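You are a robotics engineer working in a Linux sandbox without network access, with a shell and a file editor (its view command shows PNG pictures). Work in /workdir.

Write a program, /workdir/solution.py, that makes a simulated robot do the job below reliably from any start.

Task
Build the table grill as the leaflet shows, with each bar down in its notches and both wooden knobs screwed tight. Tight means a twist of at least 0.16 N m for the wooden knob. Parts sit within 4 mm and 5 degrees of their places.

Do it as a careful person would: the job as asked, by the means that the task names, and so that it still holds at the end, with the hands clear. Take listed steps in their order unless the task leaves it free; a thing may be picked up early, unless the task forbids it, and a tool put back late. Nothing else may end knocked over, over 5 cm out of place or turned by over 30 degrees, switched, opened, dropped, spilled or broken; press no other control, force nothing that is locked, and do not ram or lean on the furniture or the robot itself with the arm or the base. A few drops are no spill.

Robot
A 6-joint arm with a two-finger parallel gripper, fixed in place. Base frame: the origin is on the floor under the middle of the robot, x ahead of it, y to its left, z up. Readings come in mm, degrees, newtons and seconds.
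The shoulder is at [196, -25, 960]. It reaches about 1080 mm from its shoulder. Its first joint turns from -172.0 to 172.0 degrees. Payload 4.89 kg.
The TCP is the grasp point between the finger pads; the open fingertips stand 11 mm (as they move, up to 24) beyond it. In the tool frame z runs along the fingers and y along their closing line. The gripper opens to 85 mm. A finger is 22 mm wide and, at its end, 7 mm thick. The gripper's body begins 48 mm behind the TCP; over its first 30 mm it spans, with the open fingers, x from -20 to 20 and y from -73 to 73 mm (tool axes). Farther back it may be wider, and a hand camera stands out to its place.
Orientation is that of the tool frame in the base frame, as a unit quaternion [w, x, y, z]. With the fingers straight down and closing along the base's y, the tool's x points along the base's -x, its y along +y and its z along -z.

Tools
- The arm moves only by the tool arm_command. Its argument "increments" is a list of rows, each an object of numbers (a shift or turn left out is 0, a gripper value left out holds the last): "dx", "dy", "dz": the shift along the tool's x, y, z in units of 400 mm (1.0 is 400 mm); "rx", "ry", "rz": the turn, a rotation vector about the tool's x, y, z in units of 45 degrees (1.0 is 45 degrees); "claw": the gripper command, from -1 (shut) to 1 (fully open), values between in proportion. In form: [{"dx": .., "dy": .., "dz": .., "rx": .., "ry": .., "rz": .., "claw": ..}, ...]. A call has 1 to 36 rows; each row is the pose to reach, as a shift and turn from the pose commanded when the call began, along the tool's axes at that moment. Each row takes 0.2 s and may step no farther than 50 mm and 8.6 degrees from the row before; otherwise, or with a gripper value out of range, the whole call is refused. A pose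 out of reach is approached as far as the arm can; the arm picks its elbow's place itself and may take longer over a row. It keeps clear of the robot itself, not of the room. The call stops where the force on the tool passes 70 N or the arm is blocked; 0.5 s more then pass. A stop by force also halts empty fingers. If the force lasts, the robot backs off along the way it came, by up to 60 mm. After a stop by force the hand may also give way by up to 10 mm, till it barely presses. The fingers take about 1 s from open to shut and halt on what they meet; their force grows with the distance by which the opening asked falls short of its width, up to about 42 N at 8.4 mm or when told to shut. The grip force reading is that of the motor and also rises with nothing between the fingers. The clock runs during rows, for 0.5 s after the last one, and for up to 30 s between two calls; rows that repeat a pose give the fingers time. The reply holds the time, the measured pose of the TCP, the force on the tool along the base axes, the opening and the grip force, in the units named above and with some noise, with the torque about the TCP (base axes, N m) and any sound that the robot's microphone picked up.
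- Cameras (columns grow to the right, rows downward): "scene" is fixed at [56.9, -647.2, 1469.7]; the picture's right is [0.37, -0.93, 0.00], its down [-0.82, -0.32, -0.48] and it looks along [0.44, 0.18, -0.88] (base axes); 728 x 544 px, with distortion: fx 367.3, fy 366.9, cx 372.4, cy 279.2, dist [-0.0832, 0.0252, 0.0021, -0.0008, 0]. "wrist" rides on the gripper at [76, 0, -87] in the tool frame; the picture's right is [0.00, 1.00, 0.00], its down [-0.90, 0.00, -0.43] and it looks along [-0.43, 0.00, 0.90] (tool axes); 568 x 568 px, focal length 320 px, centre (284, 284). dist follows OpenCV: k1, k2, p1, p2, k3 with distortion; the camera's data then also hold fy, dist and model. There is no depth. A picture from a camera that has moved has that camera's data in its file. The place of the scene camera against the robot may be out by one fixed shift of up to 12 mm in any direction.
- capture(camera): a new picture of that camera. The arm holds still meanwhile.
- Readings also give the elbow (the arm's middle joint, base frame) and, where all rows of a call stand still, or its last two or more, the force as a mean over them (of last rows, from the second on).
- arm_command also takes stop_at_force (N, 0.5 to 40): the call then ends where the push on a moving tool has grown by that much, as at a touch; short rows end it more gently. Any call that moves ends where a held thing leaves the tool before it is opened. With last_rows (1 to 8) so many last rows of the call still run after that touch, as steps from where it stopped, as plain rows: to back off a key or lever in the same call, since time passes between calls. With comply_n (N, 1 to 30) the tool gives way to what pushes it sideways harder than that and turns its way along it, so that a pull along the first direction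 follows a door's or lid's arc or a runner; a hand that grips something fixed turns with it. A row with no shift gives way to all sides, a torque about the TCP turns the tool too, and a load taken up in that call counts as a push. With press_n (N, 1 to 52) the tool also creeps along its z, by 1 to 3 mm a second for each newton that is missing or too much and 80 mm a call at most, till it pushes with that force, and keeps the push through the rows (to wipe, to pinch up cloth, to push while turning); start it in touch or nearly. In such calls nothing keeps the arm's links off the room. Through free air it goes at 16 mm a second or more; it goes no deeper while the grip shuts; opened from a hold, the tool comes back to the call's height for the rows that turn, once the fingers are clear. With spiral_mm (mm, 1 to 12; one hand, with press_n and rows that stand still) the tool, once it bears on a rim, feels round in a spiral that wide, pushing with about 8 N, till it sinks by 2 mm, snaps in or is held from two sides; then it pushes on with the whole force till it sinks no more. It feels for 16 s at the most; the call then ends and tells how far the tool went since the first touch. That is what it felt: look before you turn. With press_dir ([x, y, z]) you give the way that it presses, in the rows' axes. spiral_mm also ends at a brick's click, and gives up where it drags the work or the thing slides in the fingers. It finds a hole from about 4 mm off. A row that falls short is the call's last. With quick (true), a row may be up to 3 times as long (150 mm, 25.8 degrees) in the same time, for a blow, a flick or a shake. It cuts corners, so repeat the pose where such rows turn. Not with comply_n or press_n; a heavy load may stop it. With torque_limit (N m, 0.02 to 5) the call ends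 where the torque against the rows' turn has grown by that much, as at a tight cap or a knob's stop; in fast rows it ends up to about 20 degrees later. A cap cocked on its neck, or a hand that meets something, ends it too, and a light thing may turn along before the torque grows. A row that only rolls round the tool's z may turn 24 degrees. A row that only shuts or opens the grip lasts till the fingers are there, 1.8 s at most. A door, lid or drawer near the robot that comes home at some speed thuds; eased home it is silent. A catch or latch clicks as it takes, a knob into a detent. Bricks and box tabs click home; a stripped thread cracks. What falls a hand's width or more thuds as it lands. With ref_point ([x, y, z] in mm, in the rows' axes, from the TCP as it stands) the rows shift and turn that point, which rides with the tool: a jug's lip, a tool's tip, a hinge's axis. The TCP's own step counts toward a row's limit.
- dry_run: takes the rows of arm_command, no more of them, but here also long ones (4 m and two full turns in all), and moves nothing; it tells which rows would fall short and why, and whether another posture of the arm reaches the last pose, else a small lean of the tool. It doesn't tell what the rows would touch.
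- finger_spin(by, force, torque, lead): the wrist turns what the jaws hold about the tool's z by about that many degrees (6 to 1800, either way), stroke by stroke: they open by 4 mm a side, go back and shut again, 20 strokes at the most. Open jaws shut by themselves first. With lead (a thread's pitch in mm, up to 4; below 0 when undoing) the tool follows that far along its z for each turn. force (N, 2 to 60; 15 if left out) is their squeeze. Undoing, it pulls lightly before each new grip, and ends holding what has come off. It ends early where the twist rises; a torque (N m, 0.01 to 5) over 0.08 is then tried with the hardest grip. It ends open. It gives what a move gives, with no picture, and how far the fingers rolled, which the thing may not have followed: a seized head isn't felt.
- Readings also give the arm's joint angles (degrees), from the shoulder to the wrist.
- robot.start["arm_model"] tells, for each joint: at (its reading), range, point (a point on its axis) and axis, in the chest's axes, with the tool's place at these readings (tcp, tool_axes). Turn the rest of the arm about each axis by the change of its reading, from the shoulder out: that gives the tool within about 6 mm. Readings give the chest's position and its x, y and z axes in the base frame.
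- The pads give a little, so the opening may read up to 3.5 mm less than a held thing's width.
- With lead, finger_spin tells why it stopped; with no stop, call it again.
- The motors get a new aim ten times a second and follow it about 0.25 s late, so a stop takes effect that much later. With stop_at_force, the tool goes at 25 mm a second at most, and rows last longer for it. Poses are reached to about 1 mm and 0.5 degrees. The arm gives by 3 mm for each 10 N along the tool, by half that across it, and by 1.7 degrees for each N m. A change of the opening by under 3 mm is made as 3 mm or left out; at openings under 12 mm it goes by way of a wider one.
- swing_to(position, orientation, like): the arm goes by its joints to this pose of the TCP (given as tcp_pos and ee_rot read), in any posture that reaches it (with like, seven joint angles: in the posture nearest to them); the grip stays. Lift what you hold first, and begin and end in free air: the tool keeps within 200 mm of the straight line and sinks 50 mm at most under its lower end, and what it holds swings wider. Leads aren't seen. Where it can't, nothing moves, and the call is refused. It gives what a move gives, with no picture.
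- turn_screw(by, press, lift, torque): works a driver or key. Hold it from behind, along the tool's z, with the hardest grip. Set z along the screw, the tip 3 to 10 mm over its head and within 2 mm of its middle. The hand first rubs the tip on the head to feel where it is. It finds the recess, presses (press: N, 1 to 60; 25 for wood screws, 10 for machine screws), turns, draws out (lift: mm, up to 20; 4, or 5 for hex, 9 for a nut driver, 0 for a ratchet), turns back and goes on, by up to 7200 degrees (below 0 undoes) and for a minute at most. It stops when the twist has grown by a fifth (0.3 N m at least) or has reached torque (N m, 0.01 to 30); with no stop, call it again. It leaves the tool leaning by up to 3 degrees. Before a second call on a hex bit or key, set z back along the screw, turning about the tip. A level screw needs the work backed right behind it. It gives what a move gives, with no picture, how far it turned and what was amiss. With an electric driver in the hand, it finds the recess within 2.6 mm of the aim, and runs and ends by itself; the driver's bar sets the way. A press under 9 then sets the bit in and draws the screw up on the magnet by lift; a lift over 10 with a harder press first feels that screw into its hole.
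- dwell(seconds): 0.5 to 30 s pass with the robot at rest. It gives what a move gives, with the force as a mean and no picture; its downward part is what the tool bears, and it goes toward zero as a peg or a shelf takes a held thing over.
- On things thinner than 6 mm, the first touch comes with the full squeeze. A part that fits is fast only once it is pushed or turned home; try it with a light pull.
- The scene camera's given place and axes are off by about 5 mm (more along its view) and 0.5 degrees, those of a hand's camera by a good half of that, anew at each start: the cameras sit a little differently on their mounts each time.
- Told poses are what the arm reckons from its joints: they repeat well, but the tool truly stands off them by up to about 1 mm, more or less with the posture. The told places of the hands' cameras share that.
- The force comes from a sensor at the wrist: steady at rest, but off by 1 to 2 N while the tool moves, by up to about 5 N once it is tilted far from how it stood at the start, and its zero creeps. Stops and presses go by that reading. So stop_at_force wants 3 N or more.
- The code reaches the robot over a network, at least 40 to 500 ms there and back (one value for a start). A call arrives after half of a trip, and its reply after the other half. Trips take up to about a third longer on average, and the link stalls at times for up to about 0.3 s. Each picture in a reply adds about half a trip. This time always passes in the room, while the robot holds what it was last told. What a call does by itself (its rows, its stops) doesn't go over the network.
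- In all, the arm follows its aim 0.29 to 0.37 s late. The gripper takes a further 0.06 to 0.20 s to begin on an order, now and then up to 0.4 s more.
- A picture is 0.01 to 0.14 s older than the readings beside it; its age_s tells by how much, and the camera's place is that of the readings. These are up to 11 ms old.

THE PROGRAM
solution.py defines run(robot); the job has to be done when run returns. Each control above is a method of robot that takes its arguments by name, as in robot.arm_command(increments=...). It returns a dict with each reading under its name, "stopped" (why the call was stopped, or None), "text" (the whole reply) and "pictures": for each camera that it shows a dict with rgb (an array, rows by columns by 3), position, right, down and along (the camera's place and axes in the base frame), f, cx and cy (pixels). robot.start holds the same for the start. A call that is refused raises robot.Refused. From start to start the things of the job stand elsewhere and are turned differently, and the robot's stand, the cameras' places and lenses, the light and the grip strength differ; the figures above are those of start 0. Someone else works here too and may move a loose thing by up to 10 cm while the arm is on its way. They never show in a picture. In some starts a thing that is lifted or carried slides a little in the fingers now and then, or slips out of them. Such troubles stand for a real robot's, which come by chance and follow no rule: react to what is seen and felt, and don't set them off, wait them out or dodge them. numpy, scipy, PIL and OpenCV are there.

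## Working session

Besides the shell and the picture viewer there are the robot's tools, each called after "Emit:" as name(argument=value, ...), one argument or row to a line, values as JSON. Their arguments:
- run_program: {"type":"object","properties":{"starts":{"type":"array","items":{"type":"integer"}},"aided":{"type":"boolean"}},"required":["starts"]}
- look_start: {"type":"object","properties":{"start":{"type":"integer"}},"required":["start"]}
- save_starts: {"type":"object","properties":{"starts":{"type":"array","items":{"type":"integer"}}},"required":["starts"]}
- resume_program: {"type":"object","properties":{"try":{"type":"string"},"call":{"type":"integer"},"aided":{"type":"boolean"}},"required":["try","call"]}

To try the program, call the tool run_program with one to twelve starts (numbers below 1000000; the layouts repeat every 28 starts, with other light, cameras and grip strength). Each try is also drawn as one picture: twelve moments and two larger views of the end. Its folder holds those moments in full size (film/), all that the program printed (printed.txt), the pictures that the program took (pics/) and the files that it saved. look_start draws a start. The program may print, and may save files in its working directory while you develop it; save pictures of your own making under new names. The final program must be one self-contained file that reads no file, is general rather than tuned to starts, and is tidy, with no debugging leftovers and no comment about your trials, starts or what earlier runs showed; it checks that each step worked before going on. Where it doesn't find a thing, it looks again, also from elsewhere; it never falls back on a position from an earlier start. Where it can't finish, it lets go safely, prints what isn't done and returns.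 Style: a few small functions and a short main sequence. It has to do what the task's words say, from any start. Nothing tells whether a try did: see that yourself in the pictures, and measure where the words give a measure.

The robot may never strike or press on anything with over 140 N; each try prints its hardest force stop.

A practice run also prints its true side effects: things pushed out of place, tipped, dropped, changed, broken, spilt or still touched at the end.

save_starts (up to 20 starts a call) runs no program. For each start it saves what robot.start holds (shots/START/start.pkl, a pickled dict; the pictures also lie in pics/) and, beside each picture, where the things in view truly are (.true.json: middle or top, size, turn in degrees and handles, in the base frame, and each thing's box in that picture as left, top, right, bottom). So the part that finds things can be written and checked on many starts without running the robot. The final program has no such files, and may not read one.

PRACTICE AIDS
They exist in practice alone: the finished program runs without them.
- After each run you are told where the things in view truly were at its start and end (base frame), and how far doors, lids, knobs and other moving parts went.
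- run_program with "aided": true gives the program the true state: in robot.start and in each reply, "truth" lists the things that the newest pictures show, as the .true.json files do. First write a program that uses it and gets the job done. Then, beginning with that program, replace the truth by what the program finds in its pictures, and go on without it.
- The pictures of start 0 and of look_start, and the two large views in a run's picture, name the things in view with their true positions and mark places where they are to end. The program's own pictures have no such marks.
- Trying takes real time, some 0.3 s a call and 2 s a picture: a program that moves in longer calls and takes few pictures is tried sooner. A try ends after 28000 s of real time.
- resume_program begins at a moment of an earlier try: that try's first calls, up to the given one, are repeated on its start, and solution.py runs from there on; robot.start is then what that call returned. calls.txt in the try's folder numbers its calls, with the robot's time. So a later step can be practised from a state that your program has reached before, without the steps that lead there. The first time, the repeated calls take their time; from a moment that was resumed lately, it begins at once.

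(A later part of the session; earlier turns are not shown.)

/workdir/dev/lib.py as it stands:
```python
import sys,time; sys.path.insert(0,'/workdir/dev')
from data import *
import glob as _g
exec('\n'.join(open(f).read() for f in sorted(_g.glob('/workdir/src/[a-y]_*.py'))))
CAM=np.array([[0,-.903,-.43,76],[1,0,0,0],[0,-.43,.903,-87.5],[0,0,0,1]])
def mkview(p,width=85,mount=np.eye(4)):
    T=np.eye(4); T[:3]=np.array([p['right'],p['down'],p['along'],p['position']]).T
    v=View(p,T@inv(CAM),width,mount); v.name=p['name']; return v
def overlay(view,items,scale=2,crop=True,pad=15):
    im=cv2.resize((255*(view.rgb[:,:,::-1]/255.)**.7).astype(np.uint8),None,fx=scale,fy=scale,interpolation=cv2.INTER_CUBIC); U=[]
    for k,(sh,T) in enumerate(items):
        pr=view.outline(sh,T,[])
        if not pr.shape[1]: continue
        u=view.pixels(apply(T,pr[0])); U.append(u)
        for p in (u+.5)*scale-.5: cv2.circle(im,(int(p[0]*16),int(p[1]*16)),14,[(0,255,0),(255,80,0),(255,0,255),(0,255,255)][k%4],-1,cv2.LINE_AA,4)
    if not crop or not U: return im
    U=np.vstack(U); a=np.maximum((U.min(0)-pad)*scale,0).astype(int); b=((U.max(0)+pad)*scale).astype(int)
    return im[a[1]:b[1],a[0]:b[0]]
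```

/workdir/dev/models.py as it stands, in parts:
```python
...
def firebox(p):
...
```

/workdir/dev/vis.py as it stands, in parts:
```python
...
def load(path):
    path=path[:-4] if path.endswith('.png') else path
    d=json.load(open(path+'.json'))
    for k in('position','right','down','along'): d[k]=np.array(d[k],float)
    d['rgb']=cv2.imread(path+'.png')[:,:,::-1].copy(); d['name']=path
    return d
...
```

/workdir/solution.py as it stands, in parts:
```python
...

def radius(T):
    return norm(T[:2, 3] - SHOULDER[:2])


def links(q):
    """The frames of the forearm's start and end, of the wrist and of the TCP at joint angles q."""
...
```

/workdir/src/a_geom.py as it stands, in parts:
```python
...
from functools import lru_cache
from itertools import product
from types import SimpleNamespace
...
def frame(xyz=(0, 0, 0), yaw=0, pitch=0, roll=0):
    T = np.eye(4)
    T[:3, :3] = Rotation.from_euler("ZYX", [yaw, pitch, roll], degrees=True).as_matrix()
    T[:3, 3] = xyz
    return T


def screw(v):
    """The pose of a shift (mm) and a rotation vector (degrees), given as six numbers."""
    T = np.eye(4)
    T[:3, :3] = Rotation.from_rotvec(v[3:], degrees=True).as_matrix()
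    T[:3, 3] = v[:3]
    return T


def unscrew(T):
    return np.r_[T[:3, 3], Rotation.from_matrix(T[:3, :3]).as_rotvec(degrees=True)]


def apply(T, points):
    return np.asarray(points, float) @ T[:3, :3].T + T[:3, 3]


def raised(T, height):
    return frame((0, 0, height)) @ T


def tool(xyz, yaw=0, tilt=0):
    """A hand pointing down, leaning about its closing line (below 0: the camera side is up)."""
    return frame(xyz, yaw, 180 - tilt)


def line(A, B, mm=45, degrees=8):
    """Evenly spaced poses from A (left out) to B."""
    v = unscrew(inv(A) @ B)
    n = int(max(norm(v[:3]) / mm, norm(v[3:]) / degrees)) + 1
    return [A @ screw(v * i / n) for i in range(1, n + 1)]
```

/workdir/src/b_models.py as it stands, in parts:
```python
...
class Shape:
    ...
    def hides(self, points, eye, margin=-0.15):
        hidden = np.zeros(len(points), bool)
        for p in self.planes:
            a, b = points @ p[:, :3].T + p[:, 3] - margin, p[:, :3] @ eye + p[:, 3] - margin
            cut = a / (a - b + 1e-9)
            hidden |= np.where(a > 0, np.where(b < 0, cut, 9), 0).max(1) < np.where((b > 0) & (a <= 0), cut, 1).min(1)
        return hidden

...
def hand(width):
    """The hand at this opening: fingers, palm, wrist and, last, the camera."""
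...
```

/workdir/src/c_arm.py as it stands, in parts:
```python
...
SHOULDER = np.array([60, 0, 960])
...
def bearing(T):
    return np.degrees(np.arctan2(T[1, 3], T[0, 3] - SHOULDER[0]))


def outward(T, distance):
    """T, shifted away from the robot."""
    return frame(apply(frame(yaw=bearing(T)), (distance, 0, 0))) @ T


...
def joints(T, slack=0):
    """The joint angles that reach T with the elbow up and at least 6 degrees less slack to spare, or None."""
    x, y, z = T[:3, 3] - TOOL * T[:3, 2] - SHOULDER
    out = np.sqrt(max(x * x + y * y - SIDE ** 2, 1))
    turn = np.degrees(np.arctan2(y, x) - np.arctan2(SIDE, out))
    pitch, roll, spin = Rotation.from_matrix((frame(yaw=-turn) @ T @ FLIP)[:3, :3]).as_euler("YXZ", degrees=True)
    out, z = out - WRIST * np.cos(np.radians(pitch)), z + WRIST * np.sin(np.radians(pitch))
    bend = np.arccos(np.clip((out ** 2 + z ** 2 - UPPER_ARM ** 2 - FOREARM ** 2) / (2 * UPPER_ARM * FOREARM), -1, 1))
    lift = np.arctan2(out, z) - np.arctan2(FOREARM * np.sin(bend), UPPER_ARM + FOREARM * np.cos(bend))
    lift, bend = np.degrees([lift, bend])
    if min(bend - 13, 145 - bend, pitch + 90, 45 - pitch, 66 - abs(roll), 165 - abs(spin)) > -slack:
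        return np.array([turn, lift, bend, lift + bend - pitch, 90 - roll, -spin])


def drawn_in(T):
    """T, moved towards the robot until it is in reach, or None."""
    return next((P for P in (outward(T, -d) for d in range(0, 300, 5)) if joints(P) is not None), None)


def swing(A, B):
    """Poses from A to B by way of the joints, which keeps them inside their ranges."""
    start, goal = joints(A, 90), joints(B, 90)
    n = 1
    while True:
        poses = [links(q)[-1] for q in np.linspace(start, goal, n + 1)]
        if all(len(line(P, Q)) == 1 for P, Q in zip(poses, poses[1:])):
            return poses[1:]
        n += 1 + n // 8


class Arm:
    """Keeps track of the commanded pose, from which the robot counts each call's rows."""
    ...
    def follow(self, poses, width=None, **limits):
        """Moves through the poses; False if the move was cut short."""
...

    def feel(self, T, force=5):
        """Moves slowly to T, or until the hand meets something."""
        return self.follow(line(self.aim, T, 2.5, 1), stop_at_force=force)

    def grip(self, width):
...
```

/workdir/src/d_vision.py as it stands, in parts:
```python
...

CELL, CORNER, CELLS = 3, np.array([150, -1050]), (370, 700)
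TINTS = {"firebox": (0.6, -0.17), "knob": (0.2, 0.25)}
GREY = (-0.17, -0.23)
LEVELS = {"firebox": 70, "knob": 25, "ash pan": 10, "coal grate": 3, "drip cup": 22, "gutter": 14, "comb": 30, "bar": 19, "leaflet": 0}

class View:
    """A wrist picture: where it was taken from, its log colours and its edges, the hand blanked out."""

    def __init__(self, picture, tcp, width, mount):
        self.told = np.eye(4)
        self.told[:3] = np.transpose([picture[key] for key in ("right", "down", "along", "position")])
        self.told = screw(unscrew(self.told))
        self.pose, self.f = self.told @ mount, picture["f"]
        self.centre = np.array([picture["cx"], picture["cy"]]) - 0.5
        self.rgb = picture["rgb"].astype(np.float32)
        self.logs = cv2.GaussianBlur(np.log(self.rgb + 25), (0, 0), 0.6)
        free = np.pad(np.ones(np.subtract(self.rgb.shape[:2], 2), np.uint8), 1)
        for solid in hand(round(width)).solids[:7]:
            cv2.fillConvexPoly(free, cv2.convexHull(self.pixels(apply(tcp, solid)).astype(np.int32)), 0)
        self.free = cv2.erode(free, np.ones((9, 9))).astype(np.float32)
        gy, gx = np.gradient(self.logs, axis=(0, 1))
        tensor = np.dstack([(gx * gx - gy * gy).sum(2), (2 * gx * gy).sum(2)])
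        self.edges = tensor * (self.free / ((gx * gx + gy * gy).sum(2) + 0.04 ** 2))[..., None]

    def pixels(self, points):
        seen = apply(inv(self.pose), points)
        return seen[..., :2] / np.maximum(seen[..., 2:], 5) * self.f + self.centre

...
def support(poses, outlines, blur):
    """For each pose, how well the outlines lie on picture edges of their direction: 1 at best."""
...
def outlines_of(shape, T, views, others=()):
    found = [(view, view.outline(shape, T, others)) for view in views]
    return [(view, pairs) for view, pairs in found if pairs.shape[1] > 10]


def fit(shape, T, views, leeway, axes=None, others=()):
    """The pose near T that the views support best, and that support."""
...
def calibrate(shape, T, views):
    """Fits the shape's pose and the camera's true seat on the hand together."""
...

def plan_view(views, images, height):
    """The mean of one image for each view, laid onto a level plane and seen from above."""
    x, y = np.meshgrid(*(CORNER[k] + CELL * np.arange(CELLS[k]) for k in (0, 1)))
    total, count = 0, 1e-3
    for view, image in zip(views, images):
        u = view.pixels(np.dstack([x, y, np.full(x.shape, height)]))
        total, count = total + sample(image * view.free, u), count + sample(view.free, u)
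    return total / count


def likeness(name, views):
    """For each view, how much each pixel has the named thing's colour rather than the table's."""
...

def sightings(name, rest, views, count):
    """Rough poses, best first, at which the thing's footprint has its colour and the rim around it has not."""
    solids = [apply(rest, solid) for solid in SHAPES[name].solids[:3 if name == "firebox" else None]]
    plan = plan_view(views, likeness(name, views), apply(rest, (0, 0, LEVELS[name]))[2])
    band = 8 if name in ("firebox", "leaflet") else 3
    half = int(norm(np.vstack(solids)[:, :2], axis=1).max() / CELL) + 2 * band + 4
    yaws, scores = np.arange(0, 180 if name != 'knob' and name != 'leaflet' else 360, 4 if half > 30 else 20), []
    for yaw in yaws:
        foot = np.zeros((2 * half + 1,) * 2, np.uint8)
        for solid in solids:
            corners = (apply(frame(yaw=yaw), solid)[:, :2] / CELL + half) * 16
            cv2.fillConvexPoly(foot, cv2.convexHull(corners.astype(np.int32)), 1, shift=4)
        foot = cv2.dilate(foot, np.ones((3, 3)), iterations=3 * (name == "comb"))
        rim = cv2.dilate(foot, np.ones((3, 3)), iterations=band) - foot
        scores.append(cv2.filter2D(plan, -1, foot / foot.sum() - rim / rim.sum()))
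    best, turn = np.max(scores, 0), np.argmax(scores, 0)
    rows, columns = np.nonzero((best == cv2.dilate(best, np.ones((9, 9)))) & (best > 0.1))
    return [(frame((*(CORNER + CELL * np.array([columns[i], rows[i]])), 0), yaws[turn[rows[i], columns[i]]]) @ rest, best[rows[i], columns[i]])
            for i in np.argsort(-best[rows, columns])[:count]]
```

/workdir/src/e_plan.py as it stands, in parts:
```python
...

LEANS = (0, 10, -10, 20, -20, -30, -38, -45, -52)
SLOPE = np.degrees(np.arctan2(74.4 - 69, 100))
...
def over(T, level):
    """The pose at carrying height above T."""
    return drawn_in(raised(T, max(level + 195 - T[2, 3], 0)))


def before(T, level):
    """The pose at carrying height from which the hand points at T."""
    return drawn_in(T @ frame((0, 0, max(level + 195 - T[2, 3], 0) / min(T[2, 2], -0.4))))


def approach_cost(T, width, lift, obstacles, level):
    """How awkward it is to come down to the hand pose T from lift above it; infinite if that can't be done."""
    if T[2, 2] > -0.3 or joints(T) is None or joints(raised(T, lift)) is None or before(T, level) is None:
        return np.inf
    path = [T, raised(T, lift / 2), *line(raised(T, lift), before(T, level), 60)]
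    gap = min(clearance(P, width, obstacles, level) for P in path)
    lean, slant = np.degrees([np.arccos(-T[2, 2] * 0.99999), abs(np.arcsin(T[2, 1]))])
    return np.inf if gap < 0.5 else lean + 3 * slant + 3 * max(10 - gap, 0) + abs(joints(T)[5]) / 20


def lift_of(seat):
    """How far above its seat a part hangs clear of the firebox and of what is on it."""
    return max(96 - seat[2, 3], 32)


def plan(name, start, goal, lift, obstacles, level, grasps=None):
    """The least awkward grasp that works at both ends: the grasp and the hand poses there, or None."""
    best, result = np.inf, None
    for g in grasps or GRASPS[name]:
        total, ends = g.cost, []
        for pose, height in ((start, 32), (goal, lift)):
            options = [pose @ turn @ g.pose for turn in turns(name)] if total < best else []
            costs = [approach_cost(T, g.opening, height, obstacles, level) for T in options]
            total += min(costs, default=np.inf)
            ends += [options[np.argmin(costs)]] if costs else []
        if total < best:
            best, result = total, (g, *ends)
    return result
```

View /workdir/dev/layouts.png

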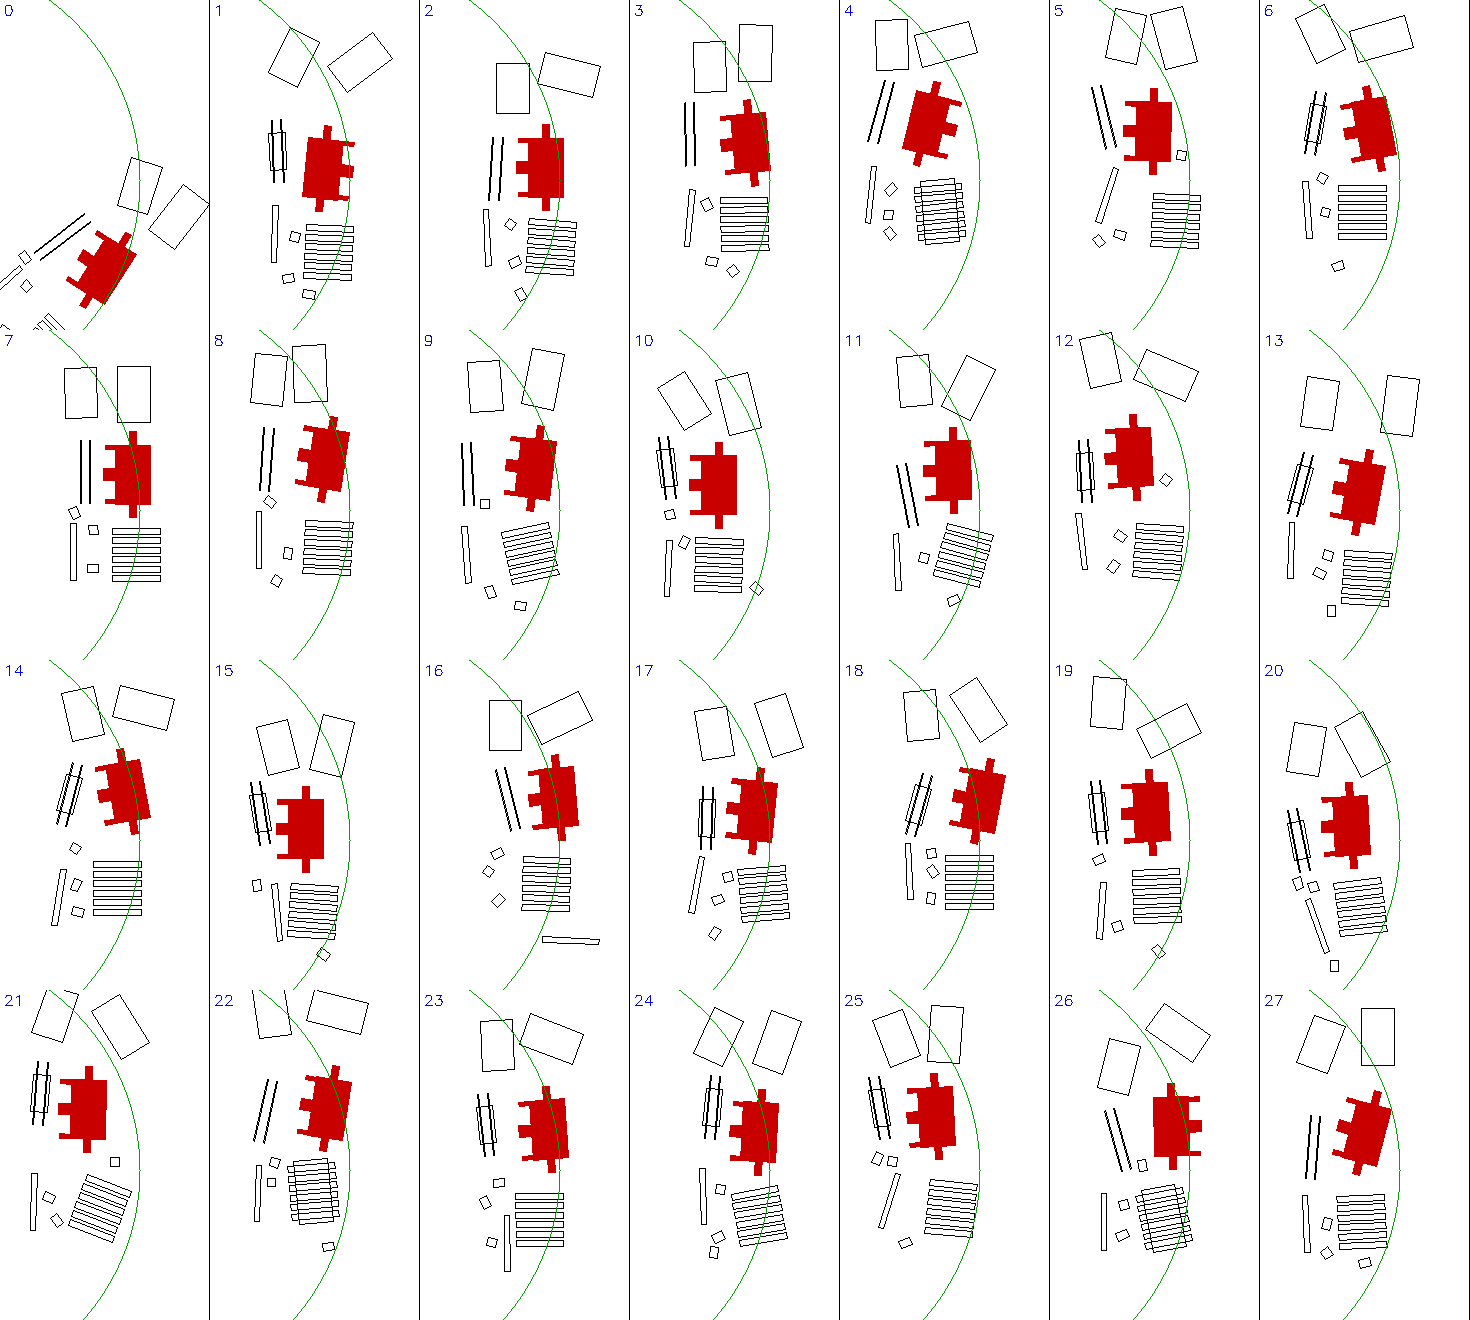

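View /workdir/start0/pics/000_scene.png

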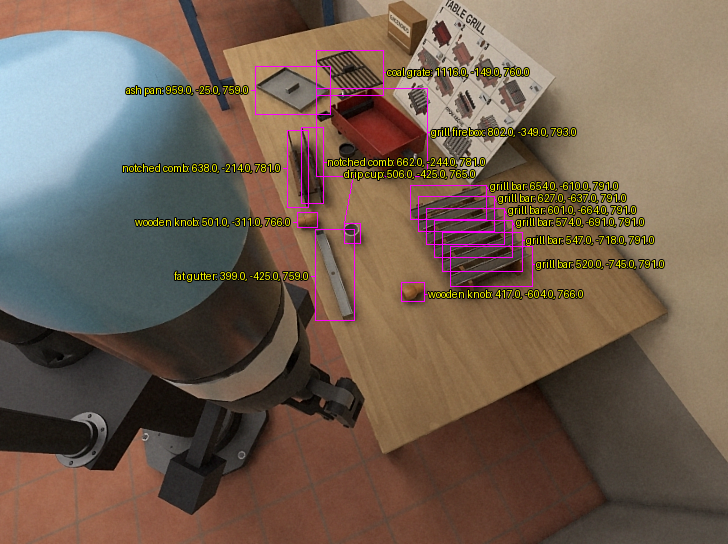

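```bash
cd /workdir; cat dev/v1.py; cat dev/ex5.py | head -30; python3 -c "
import pickle,numpy as np
np.set_printoptions(precision=4,suppress=True,linewidth=200)
s=pickle.load(open('shots/3/start.pkl','rb'))
for k,v in s.items():
    if k not in('pictures','text'): print(k,v)
print({k:v for k,v in s['pictures']['wrist'].items() if k!='rgb'})
for i in range(0,28,3):
    s=pickle.load(open(f'shots/{i}/start.pkl','rb')); m=s['arm_model']
    j=m['joints'] if 'joints' in m else m
    print(i,str(m)[:150])
"
```

```text
from lib import *
import pickle
LY=frame((0,0,766),pitch=-90)@frame((0,0,-22.5))
REST={'firebox':frame((0,0,750)),'knob':LY,'ash pan':frame((0,0,750)),'coal grate':frame((0,0,750)),'drip cup':frame((0,0,750)),'gutter':frame((0,0,750)),'comb':frame((0,0,756)),'bar':frame((0,0,780))}
ims=[];mounts={}
for run in RUNS:
    V=[mkview(p) for p in pics(run)[1:]]; tr=truth(run); B=[T for n,T in tr if n=='firebox'][0]
    t=time.time(); c=sightings(SHAPES['firebox'],REST['firebox'],V[:1],likeness('firebox',V[:1]),3)
    c2=sightings(SHAPES['firebox'],REST['firebox'],V[:7],likeness('firebox',V[:7]),3)
    print(run[-7:],'first',[(unscrew(inv(B)@T)[[0,1,5]].round(),round(float(s),2)) for T,s in c[:2]],'sweep',[(unscrew(inv(B)@T)[[0,1,5]].round(),round(float(s),2)) for T,s in c2[:2]],round(time.time()-t,1))
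    t=time.time(); r=[fit(SHAPES['firebox'],c2[0][0]@frame(yaw=y),V[:7],(25,25,0,0,0,8)) for y in(0,180)]
    print('    ',[(unscrew(inv(B)@T)[[0,1,5]].round(1),round(float(s),2)) for T,s in r],round(time.time()-t,1))
    T=max(r,key=lambda r:r[1])[0]; t=time.time(); T,m=calibrate(SHAPES['firebox'],T,V); mounts[run]=m
    print('    cal',unscrew(inv(B)@T),unscrew(m),support(T[None],outlines_of(SHAPES['firebox'],T,V),0),round(time.time()-t,1))
pickle.dump(mounts,open('dev/mounts.pkl','wb'))

def run(robot):
    np.set_printoptions(precision=2,suppress=True,linewidth=200)
    a=Arm(robot); T=tool((840,100,930),90); f=open('log.txt','w')
    def go(tag,poses,**k):
        a.follow(poses,**k); print(tag,a.reply['time'],np.round(a.pose[:3,3]-T[:3,3],2),np.round(unscrew(inv(T)@a.pose)[3:],2),a.reply['wrist_force'],file=f)
    go('swing',a.swing(a.aim,T))
    for i in range(3): go('same',[T])
    robot.dwell(seconds=2); go('same',[T]*3)
    for i in range(1,9): go('x%.2f'%(i*.25),[frame((i*.25,0,0))@T])
    for i in range(1,7): go('y%.2f'%(i*.25),[frame((2,i*.25,0))@T])
    go('back',[T])
    for i in range(1,7): go('z-%d'%(i*3),[raised(T,-3*i)])
    for i in range(3):
        go('up',[T]); go('guard',line(T,raised(T,-20),2),stop_at_force=5)
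stopped None
time 0.0
tcp_pos [471.6, -330.1, 1059.7]
ee_rot [0.0, 0.0, 1.0, 0.0]
wrist_force [0.0, 0.0, 0.0]
moment [0.0, 0.0, 0.0]
opening 85.2
gripper_force 0.0
joint angles [-53.5, 3.6, 0.0, 98.5, 102.2, 90.0, -53.5]
elbow [82.0, -18.0, 1383.9]
chest position [-0.0, -0.0, 960.1]
chest axes [[1.0, 0.0, 0.0], [0.0, 1.0, 0.0], [0.0, 0.0, 1.0]]
arm_model {'at': [-53.46, 3.64, 0.0, 98.5, 102.16, 90.0, -53.48], 'range': [[-170.0, 170.0], [-95.0, 112.0], [0.0, 0.0], [2.0, 164.0], [-66.0, 273.0], [-170.0, 170.0], [-175.0, 175.0]], 'point': [[60.0, 0.0, 0.0], [170.9, 82.2, 0.0], [170.9, 82.2, 0.0], [81.7, -17.5, 424.1], [309.9, -325.4, 341.7], [411.9, -249.8, 341.7], [471.5, -330.1, 241.7]], 'axis': [[0.0, 0.0, 1.0], [0.8034, 0.5954, 0.0], [0.0, 0.0, 0.0], [0.8034, 0.5954, 0.0], [-0.8034, -0.5954, 0.0], [-0.5954, 0.8034, -0.0002], [0.0002, -0.0002, -1.0]], 'slides': [False, False, False, False, False, False, False], 'tcp': [471.5, -330.2, 99.7], 'tool_axes': [[-1.0, -0.0003, -0.0002], [-0.0003, 1.0, -0.0002], [0.0002, -0.0002, -1.0]]}
{'position': array([ 394.2, -330. , 1146.9]), 'right': array([ 0.    ,  1.    , -0.0023]), 'down': array([0.9021, 0.001 , 0.4315]), 'along': array([ 0.4315, -0.0021, -0.9021]), 'f': 320.2, 'cx': 284.0, 'cy': 284.0, 'age_s': 0.016}
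0 {'at': [-100.31, 6.2, 0.0, 86.93, 93.17, 90.03, -100.29], 'range': [[-170.0, 170.0], [-95.0, 112.0], [0.0, 0.0], [2.0, 164.0], [-66.0, 273.0], [-170.0
3 {'at': [-53.46, 3.64, 0.0, 98.5, 102.16, 90.0, -53.48], 'range': [[-170.0, 170.0], [-95.0, 112.0], [0.0, 0.0], [2.0, 164.0], [-66.0, 273.0], [-170.0, 
6 {'at': [18.21, 6.33, 0.0, 92.91, 99.31, 90.12, 18.11], 'range': [[-170.0, 170.0], [-95.0, 112.0], [0.0, 0.0], [2.0, 164.0], [-66.0, 273.0], [-170.0, 1
9 {'at': [-64.07, 5.04, 0.0, 102.6, 107.58, 90.03, -64.06], 'range': [[-170.0, 170.0], [-95.0, 112.0], [0.0, 0.0], [2.0, 164.0], [-66.0, 273.0], [-170.0
12 {'at': [-10.7, -2.69, 0.0, 96.48, 93.89, 89.94, -10.66], 'range': [[-170.0, 170.0], [-95.0, 112.0], [0.0, 0.0], [2.0, 164.0], [-66.0, 273.0], [-170.0,
15 {'at': [11.13, 10.29, 0.0, 89.71, 99.99, 89.97, 11.16], 'range': [[-170.0, 170.0], [-95.0, 112.0], [0.0, 0.0], [2.0, 164.0], [-66.0, 273.0], [-170.0, 
18 {'at': [-13.66, 6.87, 0.0, 91.55, 98.41, 89.99, -13.61], 'range': [[-170.0, 170.0], [-95.0, 112.0], [0.0, 0.0], [2.0, 164.0], [-66.0, 273.0], [-170.0,
21 {'at': [24.48, -7.25, 0.0, 109.05, 101.79, 89.96, 24.42], 'range': [[-170.0, 170.0], [-95.0, 112.0], [0.0, 0.0], [2.0, 164.0], [-66.0, 273.0], [-170.0
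24 {'at': [5.83, -0.22, 0.0, 98.78, 98.6, 90.0, 5.84], 'range': [[-170.0, 170.0], [-95.0, 112.0], [0.0, 0.0], [2.0, 164.0], [-66.0, 273.0], [-170.0, 170.
27 {'at': [-54.22, -7.83, 0.0, 105.63, 97.77, 89.98, -54.51], 'range': [[-170.0, 170.0], [-95.0, 112.0], [0.0, 0.0], [2.0, 164.0], [-66.0, 273.0], [-170.
```

```bash
cd /workdir; python3 - <<'E'
import re
def sub(f,a,b):
    s=open(f).read(); assert a in s,(f,a); open(f,'w').write(s.replace(a,b,1))
c='src/c_arm.py'
sub(c,'''def outward(T, distance):''','''def radius(T):
    return norm((T[:3, 3] - SHOULDER)[:2])


def outward(T, distance):''')
sub(c,'''"""The joint angles that reach T with the elbow up and at least 6 degrees less slack to spare, or None."""''','''"""The joint angles that reach T with the elbow up, or None if they pass their safe ranges by over slack."""''')
sub(c,'165 - abs(spin)','170 - abs(spin)')
sub(c,'''    """T, moved towards the robot until it is in reach, or None."""
    return next((P for P in (outward(T, -d) for d in range(0, 300, 5)) if joints(P) is not None), None)
''','''    """T, moved towards the robot until the arm is no longer stretched."""
    while joints(T, 180)[2] < 13:
        T = outward(T, -5)
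    return T
''')
sub(c,'joints(A, 90), joints(B, 90)','joints(A, 180), joints(B, 180)')
sub(c,'''    def feel(self, T, force=5):
        """Moves slowly to T, or until the hand meets something."""
        return self.follow(line(self.aim, T, 2.5, 1), stop_at_force=force)
''','''    def feel(self, *poses, force=5):
        """Moves slowly through the poses, the last stretch more slowly still, or until the hand meets something."""
        poses = [self.aim, *poses]
        steps = [4] * (len(poses) - 2) + [1.5]
        return self.follow([T for A, B, mm in zip(poses, poses[1:], steps) for T in line(A, B, mm, 1)], stop_at_force=force)
''')
d='src/d_vision.py'
sub(d,'CELL, CORNER, CELLS = 3, np.array([150, -1050]), (370, 700)\n','CELL = 3\n')
sub(d,'''class View:''','''def camera_pose(picture):
    T = np.eye(4)
    T[:3] = np.transpose([picture[key] for key in ("right", "down", "along", "position")])
    return screw(unscrew(T))


class View:''')
sub(d,'''    def __init__(self, picture, tcp, width, mount):
        self.told = np.eye(4)
        self.told[:3] = np.transpose([picture[key] for key in ("right", "down", "along", "position")])
        self.told = screw(unscrew(self.told))
        self.pose, self.f = self.told @ mount, picture["f"]
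''','''    def __init__(self, picture, camera, mount, width):
        self.told = camera_pose(picture)
        self.tcp, self.pose, self.f = self.told @ inv(camera), self.told @ mount, picture["f"]
''')
sub(d,'apply(tcp, solid)','apply(self.tcp, solid)')
sub(d,'''def plan_view(views, images, height):
    """The mean of one image for each view, laid onto a level plane and seen from above."""
    x, y = np.meshgrid(*(CORNER[k] + CELL * np.arange(CELLS[k]) for k in (0, 1)))
    total, count = 0, 1e-3
    for view, image in zip(views, images):
        u = view.pixels(np.dstack([x, y, np.full(x.shape, height)]))
''','''def plan_view(views, images, grid):
    """The mean of one image for each view at a grid of points."""
    total, count = 0, 1e-3
    for view, image in zip(views, images):
        u = view.pixels(grid)
''')
sub(d,'def sightings(name, rest, views, count):','def sightings(name, rest, views, centre, reach):')
sub(d,'''    plan = plan_view(views, likeness(name, views), apply(rest, (0, 0, LEVELS[name]))[2])
''','''    x, y = np.meshgrid(*(centre[k] + np.arange(-reach, reach, CELL) for k in (0, 1)))
    plan = plan_view(views, likeness(name, views), np.dstack([x, y, np.full(x.shape, apply(rest, (0, 0, LEVELS[name]))[2])]))
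''')
s=open(d).read(); i=s.index('    rows, columns = np.nonzero')
s=s[:i]+'''    peaks = sorted(zip(*np.nonzero((best == cv2.dilate(best, np.ones((9, 9)))) & (best > 0.1))), key=lambda at: -best[at])
    return [(frame((x[at], y[at], 0), yaws[turn[at]]) @ rest, best[at]) for at in peaks]
'''
open(d,'w').write(s)
e='src/e_plan.py'
s=open(e).read(); i=s.index('def before('); j=s.index('def approach_cost'); s=s[:i]+s[j:]; open(e,'w').write(s)
sub(e,' or before(T, level) is None:',' or joints(over(T, level), 3) is None:')
sub(e,'before(T, level), 60)','over(T, level), 60)')
sub(e,'max(96 - seat[2, 3], 32)','max(118 - seat[2, 3], LIFT)')
sub(e,'((start, 32), (goal, lift))','((start, LIFT), (goal, lift))')
sub(e,'LEANS = (','LIFT = 38\nLEANS = (')
sub('dev/lib.py','''    T=np.eye(4); T[:3]=np.array([p['right'],p['down'],p['along'],p['position']]).T
    v=View(p,T@inv(CAM),width,mount);''','''    v=View(p,CAM,mount,width);''')
E
cat > src/f_bench.py <<'E'

# ---------------------------------------------------------------- finding things

TABLE = 750
LYING = frame((0, 0, 16), pitch=-90) @ frame((0, 0, -22.5))
RESTS = {"knob": [LYING, frame()], "comb": [frame((0, 0, 6))], "bar": [frame((0, 0, 30))]}
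COUNTS = {"leaflet": 1, "ash pan": 1, "coal grate": 1, "gutter": 1, "bar": 6, "comb": 2, "knob": 2, "drip cup": 1}
HOLDERS = {"bar": "rack", "comb": "stand"}
PROOF = {"knob": 0.25}


class Mishap(Exception):
    """A step went wrong and is worth another try."""


class Bench:
    """The robot and what it knows of the table. A thing with a seat is built into the firebox."""

    def __init__(self, robot):
        self.robot, self.arm = robot, Arm(robot)
        self.camera = inv(self.arm.pose) @ camera_pose(robot.start["pictures"]["wrist"])
        self.mount, self.level = np.eye(4), TABLE
        self.box, self.things, self.held = None, [], None

    def add(self, name, pose):
        self.things.append(SimpleNamespace(name=name, pose=pose, seat=None, grip=None))
        return self.things[-1]

    def loose(self, name):
        return [thing for thing in self.things if thing.name == name and thing.seat is None]

    def others(self, *things):
        """The shapes and poses of all but the given things."""
        for thing in self.things:
            if thing.seat is not None:
                thing.pose = self.box.pose @ thing.seat
            elif thing is self.held:
                thing.pose = self.arm.pose @ thing.grip
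        return [(SHAPES[thing.name], thing.pose) for thing in self.things if all(thing is not one for one in things)]

    def hiding(self, thing):
        """The shapes and poses of the things that may hide parts of this one."""
        return [(shape, T) for shape, T in self.others(thing)
                if shape not in (SHAPES["rack"], SHAPES["stand"]) and norm(T[:2, 3] - thing.pose[:2, 3]) < 300]

    def obstacles(self, *things):
        return np.vstack([apply(T, shape.skin) for shape, T in self.others(self.held, *things)])

    def travel(self, goal, width=None):
        """Goes to a pose at carrying height, on the robot's side of the leaflet and above all parts."""
        start, goal = self.arm.aim, drawn_in(goal)
        carried = hand(85).points if self.held is None else np.r_[hand(85).points, apply(self.held.grip, SHAPES[self.held.name].points)]
        limit = 780 if len(line(start, goal, 50, 10)) > 3 else np.inf
        for height in range(0, 200, 20):
            A, B = (drawn_in(raised(outward(T, min(limit - radius(T), 0)), height)) for T in (start, goal))
            way = swing(A, B)
            if min(apply(T, carried)[:, 2].min() for T in way) > self.level + 125:
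                break
        if not self.arm.follow([*line(start, A), *way, *line(B, goal)], width):
            raise Mishap("the arm was stopped on its way")

    def look(self, goal=None):
        if goal is not None:
            self.travel(goal, None if self.held else 85)
        picture = self.robot.capture(camera="wrist")["pictures"]["wrist"]
        return View(picture, self.camera, self.mount, self.arm.reply["opening"])

    def look_at(self, T, turn=0, distance=300):
        """A picture with T in its middle, taken from the robot's side or, with a turn, from round the corner."""
        spot = (*T[:2, 3], self.level + 25)
        tilt = np.clip((radius(T) - 880) / 6, 0, 25) * (turn == 0)
        return self.look(tool(spot, bearing(T) + turn, tilt) @ frame(-apply(self.camera, (0, 0, distance))))


def overlaps(shape, T, others):
    """Whether, seen from above, the shape at T shares much of its ground with one of the others."""
    ground = apply(T, shape.points[::3]) * (1, 1, 0)
    return any(other.hides(apply(inv(pose), ground), apply(inv(pose), (*T[:2, 3], 1e5)), 4).mean() > 0.3
               for other, pose in others if norm(pose[:2, 3] - T[:2, 3]) < 250)


def find(bench, name, views, centre, reach, known, count=1):
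    """The poses of up to count things of this name that the views show apart from the known ones, surest first."""
    shape, found = SHAPES[name], []
    leeway = {"firebox": (20, 20, 0, 0, 0, 6), "leaflet": (25, 25, 0, 0, 0, 6), "knob": (10, 10, 0, 0, 0, 25), "comb": (20, 20, 0, 0, 0, 4)}
    for rest in RESTS.get(name, [frame()]):
        rough = (s for s in sightings(name, raised(rest, bench.level), views, centre, reach) if not overlaps(shape, s[0], known))
        for (T, colour), turn in product(islice(rough, count + 3), (0, 180) if name == "firebox" else (0,)):
            T, edges = fit(shape, T @ frame(yaw=turn), views, leeway.get(name, (12, 12, 0, 0, 0, 4)))
            found += [(edges + colour / 2, T)] if edges > PROOF.get(name, 0.4) else []
    poses = []
    for _, T in sorted(found, key=lambda entry: -entry[0]):
        poses += [] if overlaps(shape, T, [*known, *((shape, P) for P in poses)]) else [T]
    return poses[:count]


def find_firebox(bench):
    """Finds the firebox, and from all round it the table's height and the camera's true seat."""
    for turn in (0, -40, 40, -80, 80):
        ahead = frame((*SHOULDER[:2], bench.level), turn)
        views = [bench.look(ahead @ tool((560, 0, 380), 0, 20))]
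        for T in find(bench, "firebox", views, apply(ahead, (800, 0, 0)), 700, []):
            around = frame(T[:3, 3], bearing(T))
            views += [bench.look(around @ tool(*pose)) for pose in (
                ((-20, -30, 230), 90, 0), ((-130, 0, 210), 0, 22), ((-20, 30, 230), -90, 0), ((-70, 110, 210), -120, -25))]
            T, _ = max((fit(SHAPES["firebox"], T @ frame(yaw=yaw), views, (15, 15, 0, 0, 0, 4)) for yaw in (0, 180)), key=lambda r: r[1])
            T, mount = calibrate(SHAPES["firebox"], T, views)
            if support(T[None], outlines_of(SHAPES["firebox"], T, views), 0)[0] > 0.55:
                bench.box, bench.mount, bench.level = bench.add("firebox", T), mount, T[2, 3]
                return
    raise Mishap("the firebox wasn't found")


def survey(bench, turn=90):
    """Sweeps the camera over the table and notes every loose part, the parts' holders and the leaflet."""
    middle = bearing(bench.box.pose)
    views = [bench.look(frame((*SHOULDER[:2], bench.level), middle + step) @ frame((out, 0, 380), pitch=-lean) @ tool((0, 0, 0), turn))
             for step, out, lean in ((-50, 780, 8), (-38, 640, 0), (-27, 800, 12), (-15, 640, 0), (-3, 800, 12), (9, 660, 0), (20, 800, 12), (33, 800, 12))]
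    bench.things = [thing for thing in bench.things if thing is bench.box or thing.seat is not None]
    for name, count in COUNTS.items():
        count -= sum(thing.name == name for thing in bench.things)
        for T in find(bench, name, views, bench.box.pose[:3, 3], 800, bench.others(), count) if count else []:
            bench.add(name, T)
    for name, holder in HOLDERS.items():
        if poses := [thing.pose for thing in bench.loose(name)]:
            T = poses[0].copy()
            T[:3, 3] = *np.mean(poses, 0)[:2, 3], bench.level
            bench.add(holder, T)
E
sed -i 's/from itertools import product/from itertools import islice, product/' src/a_geom.py
cat > dev/ex6.py <<'E'

def run(robot):
    import json,pickle
    truth={}
    cap=robot.capture
    class R:
        def __getattr__(s,k): return getattr(robot,k)
        def capture(s,**k):
            r=cap(**k)
            for t in r.get('truth',[]): truth[(t['name'],tuple(t['centre']))]=t
            return r
    b=Bench(R())
    for t in robot.start.get('truth',[]): truth[(t['name'],tuple(t['centre']))]=t
    find_firebox(b); survey(b)
    json.dump(list(truth.values()),open('truth.json','w'))
    pickle.dump(dict(mount=b.mount,level=b.level,camera=b.camera,things=[(t.name,t.pose) for t in b.things]),open('found.pkl','wb'))
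E
cat src/[a-f]_*.py dev/ex6.py > solution.py; python3 -c "import solution"
```

```text
(no output)
```

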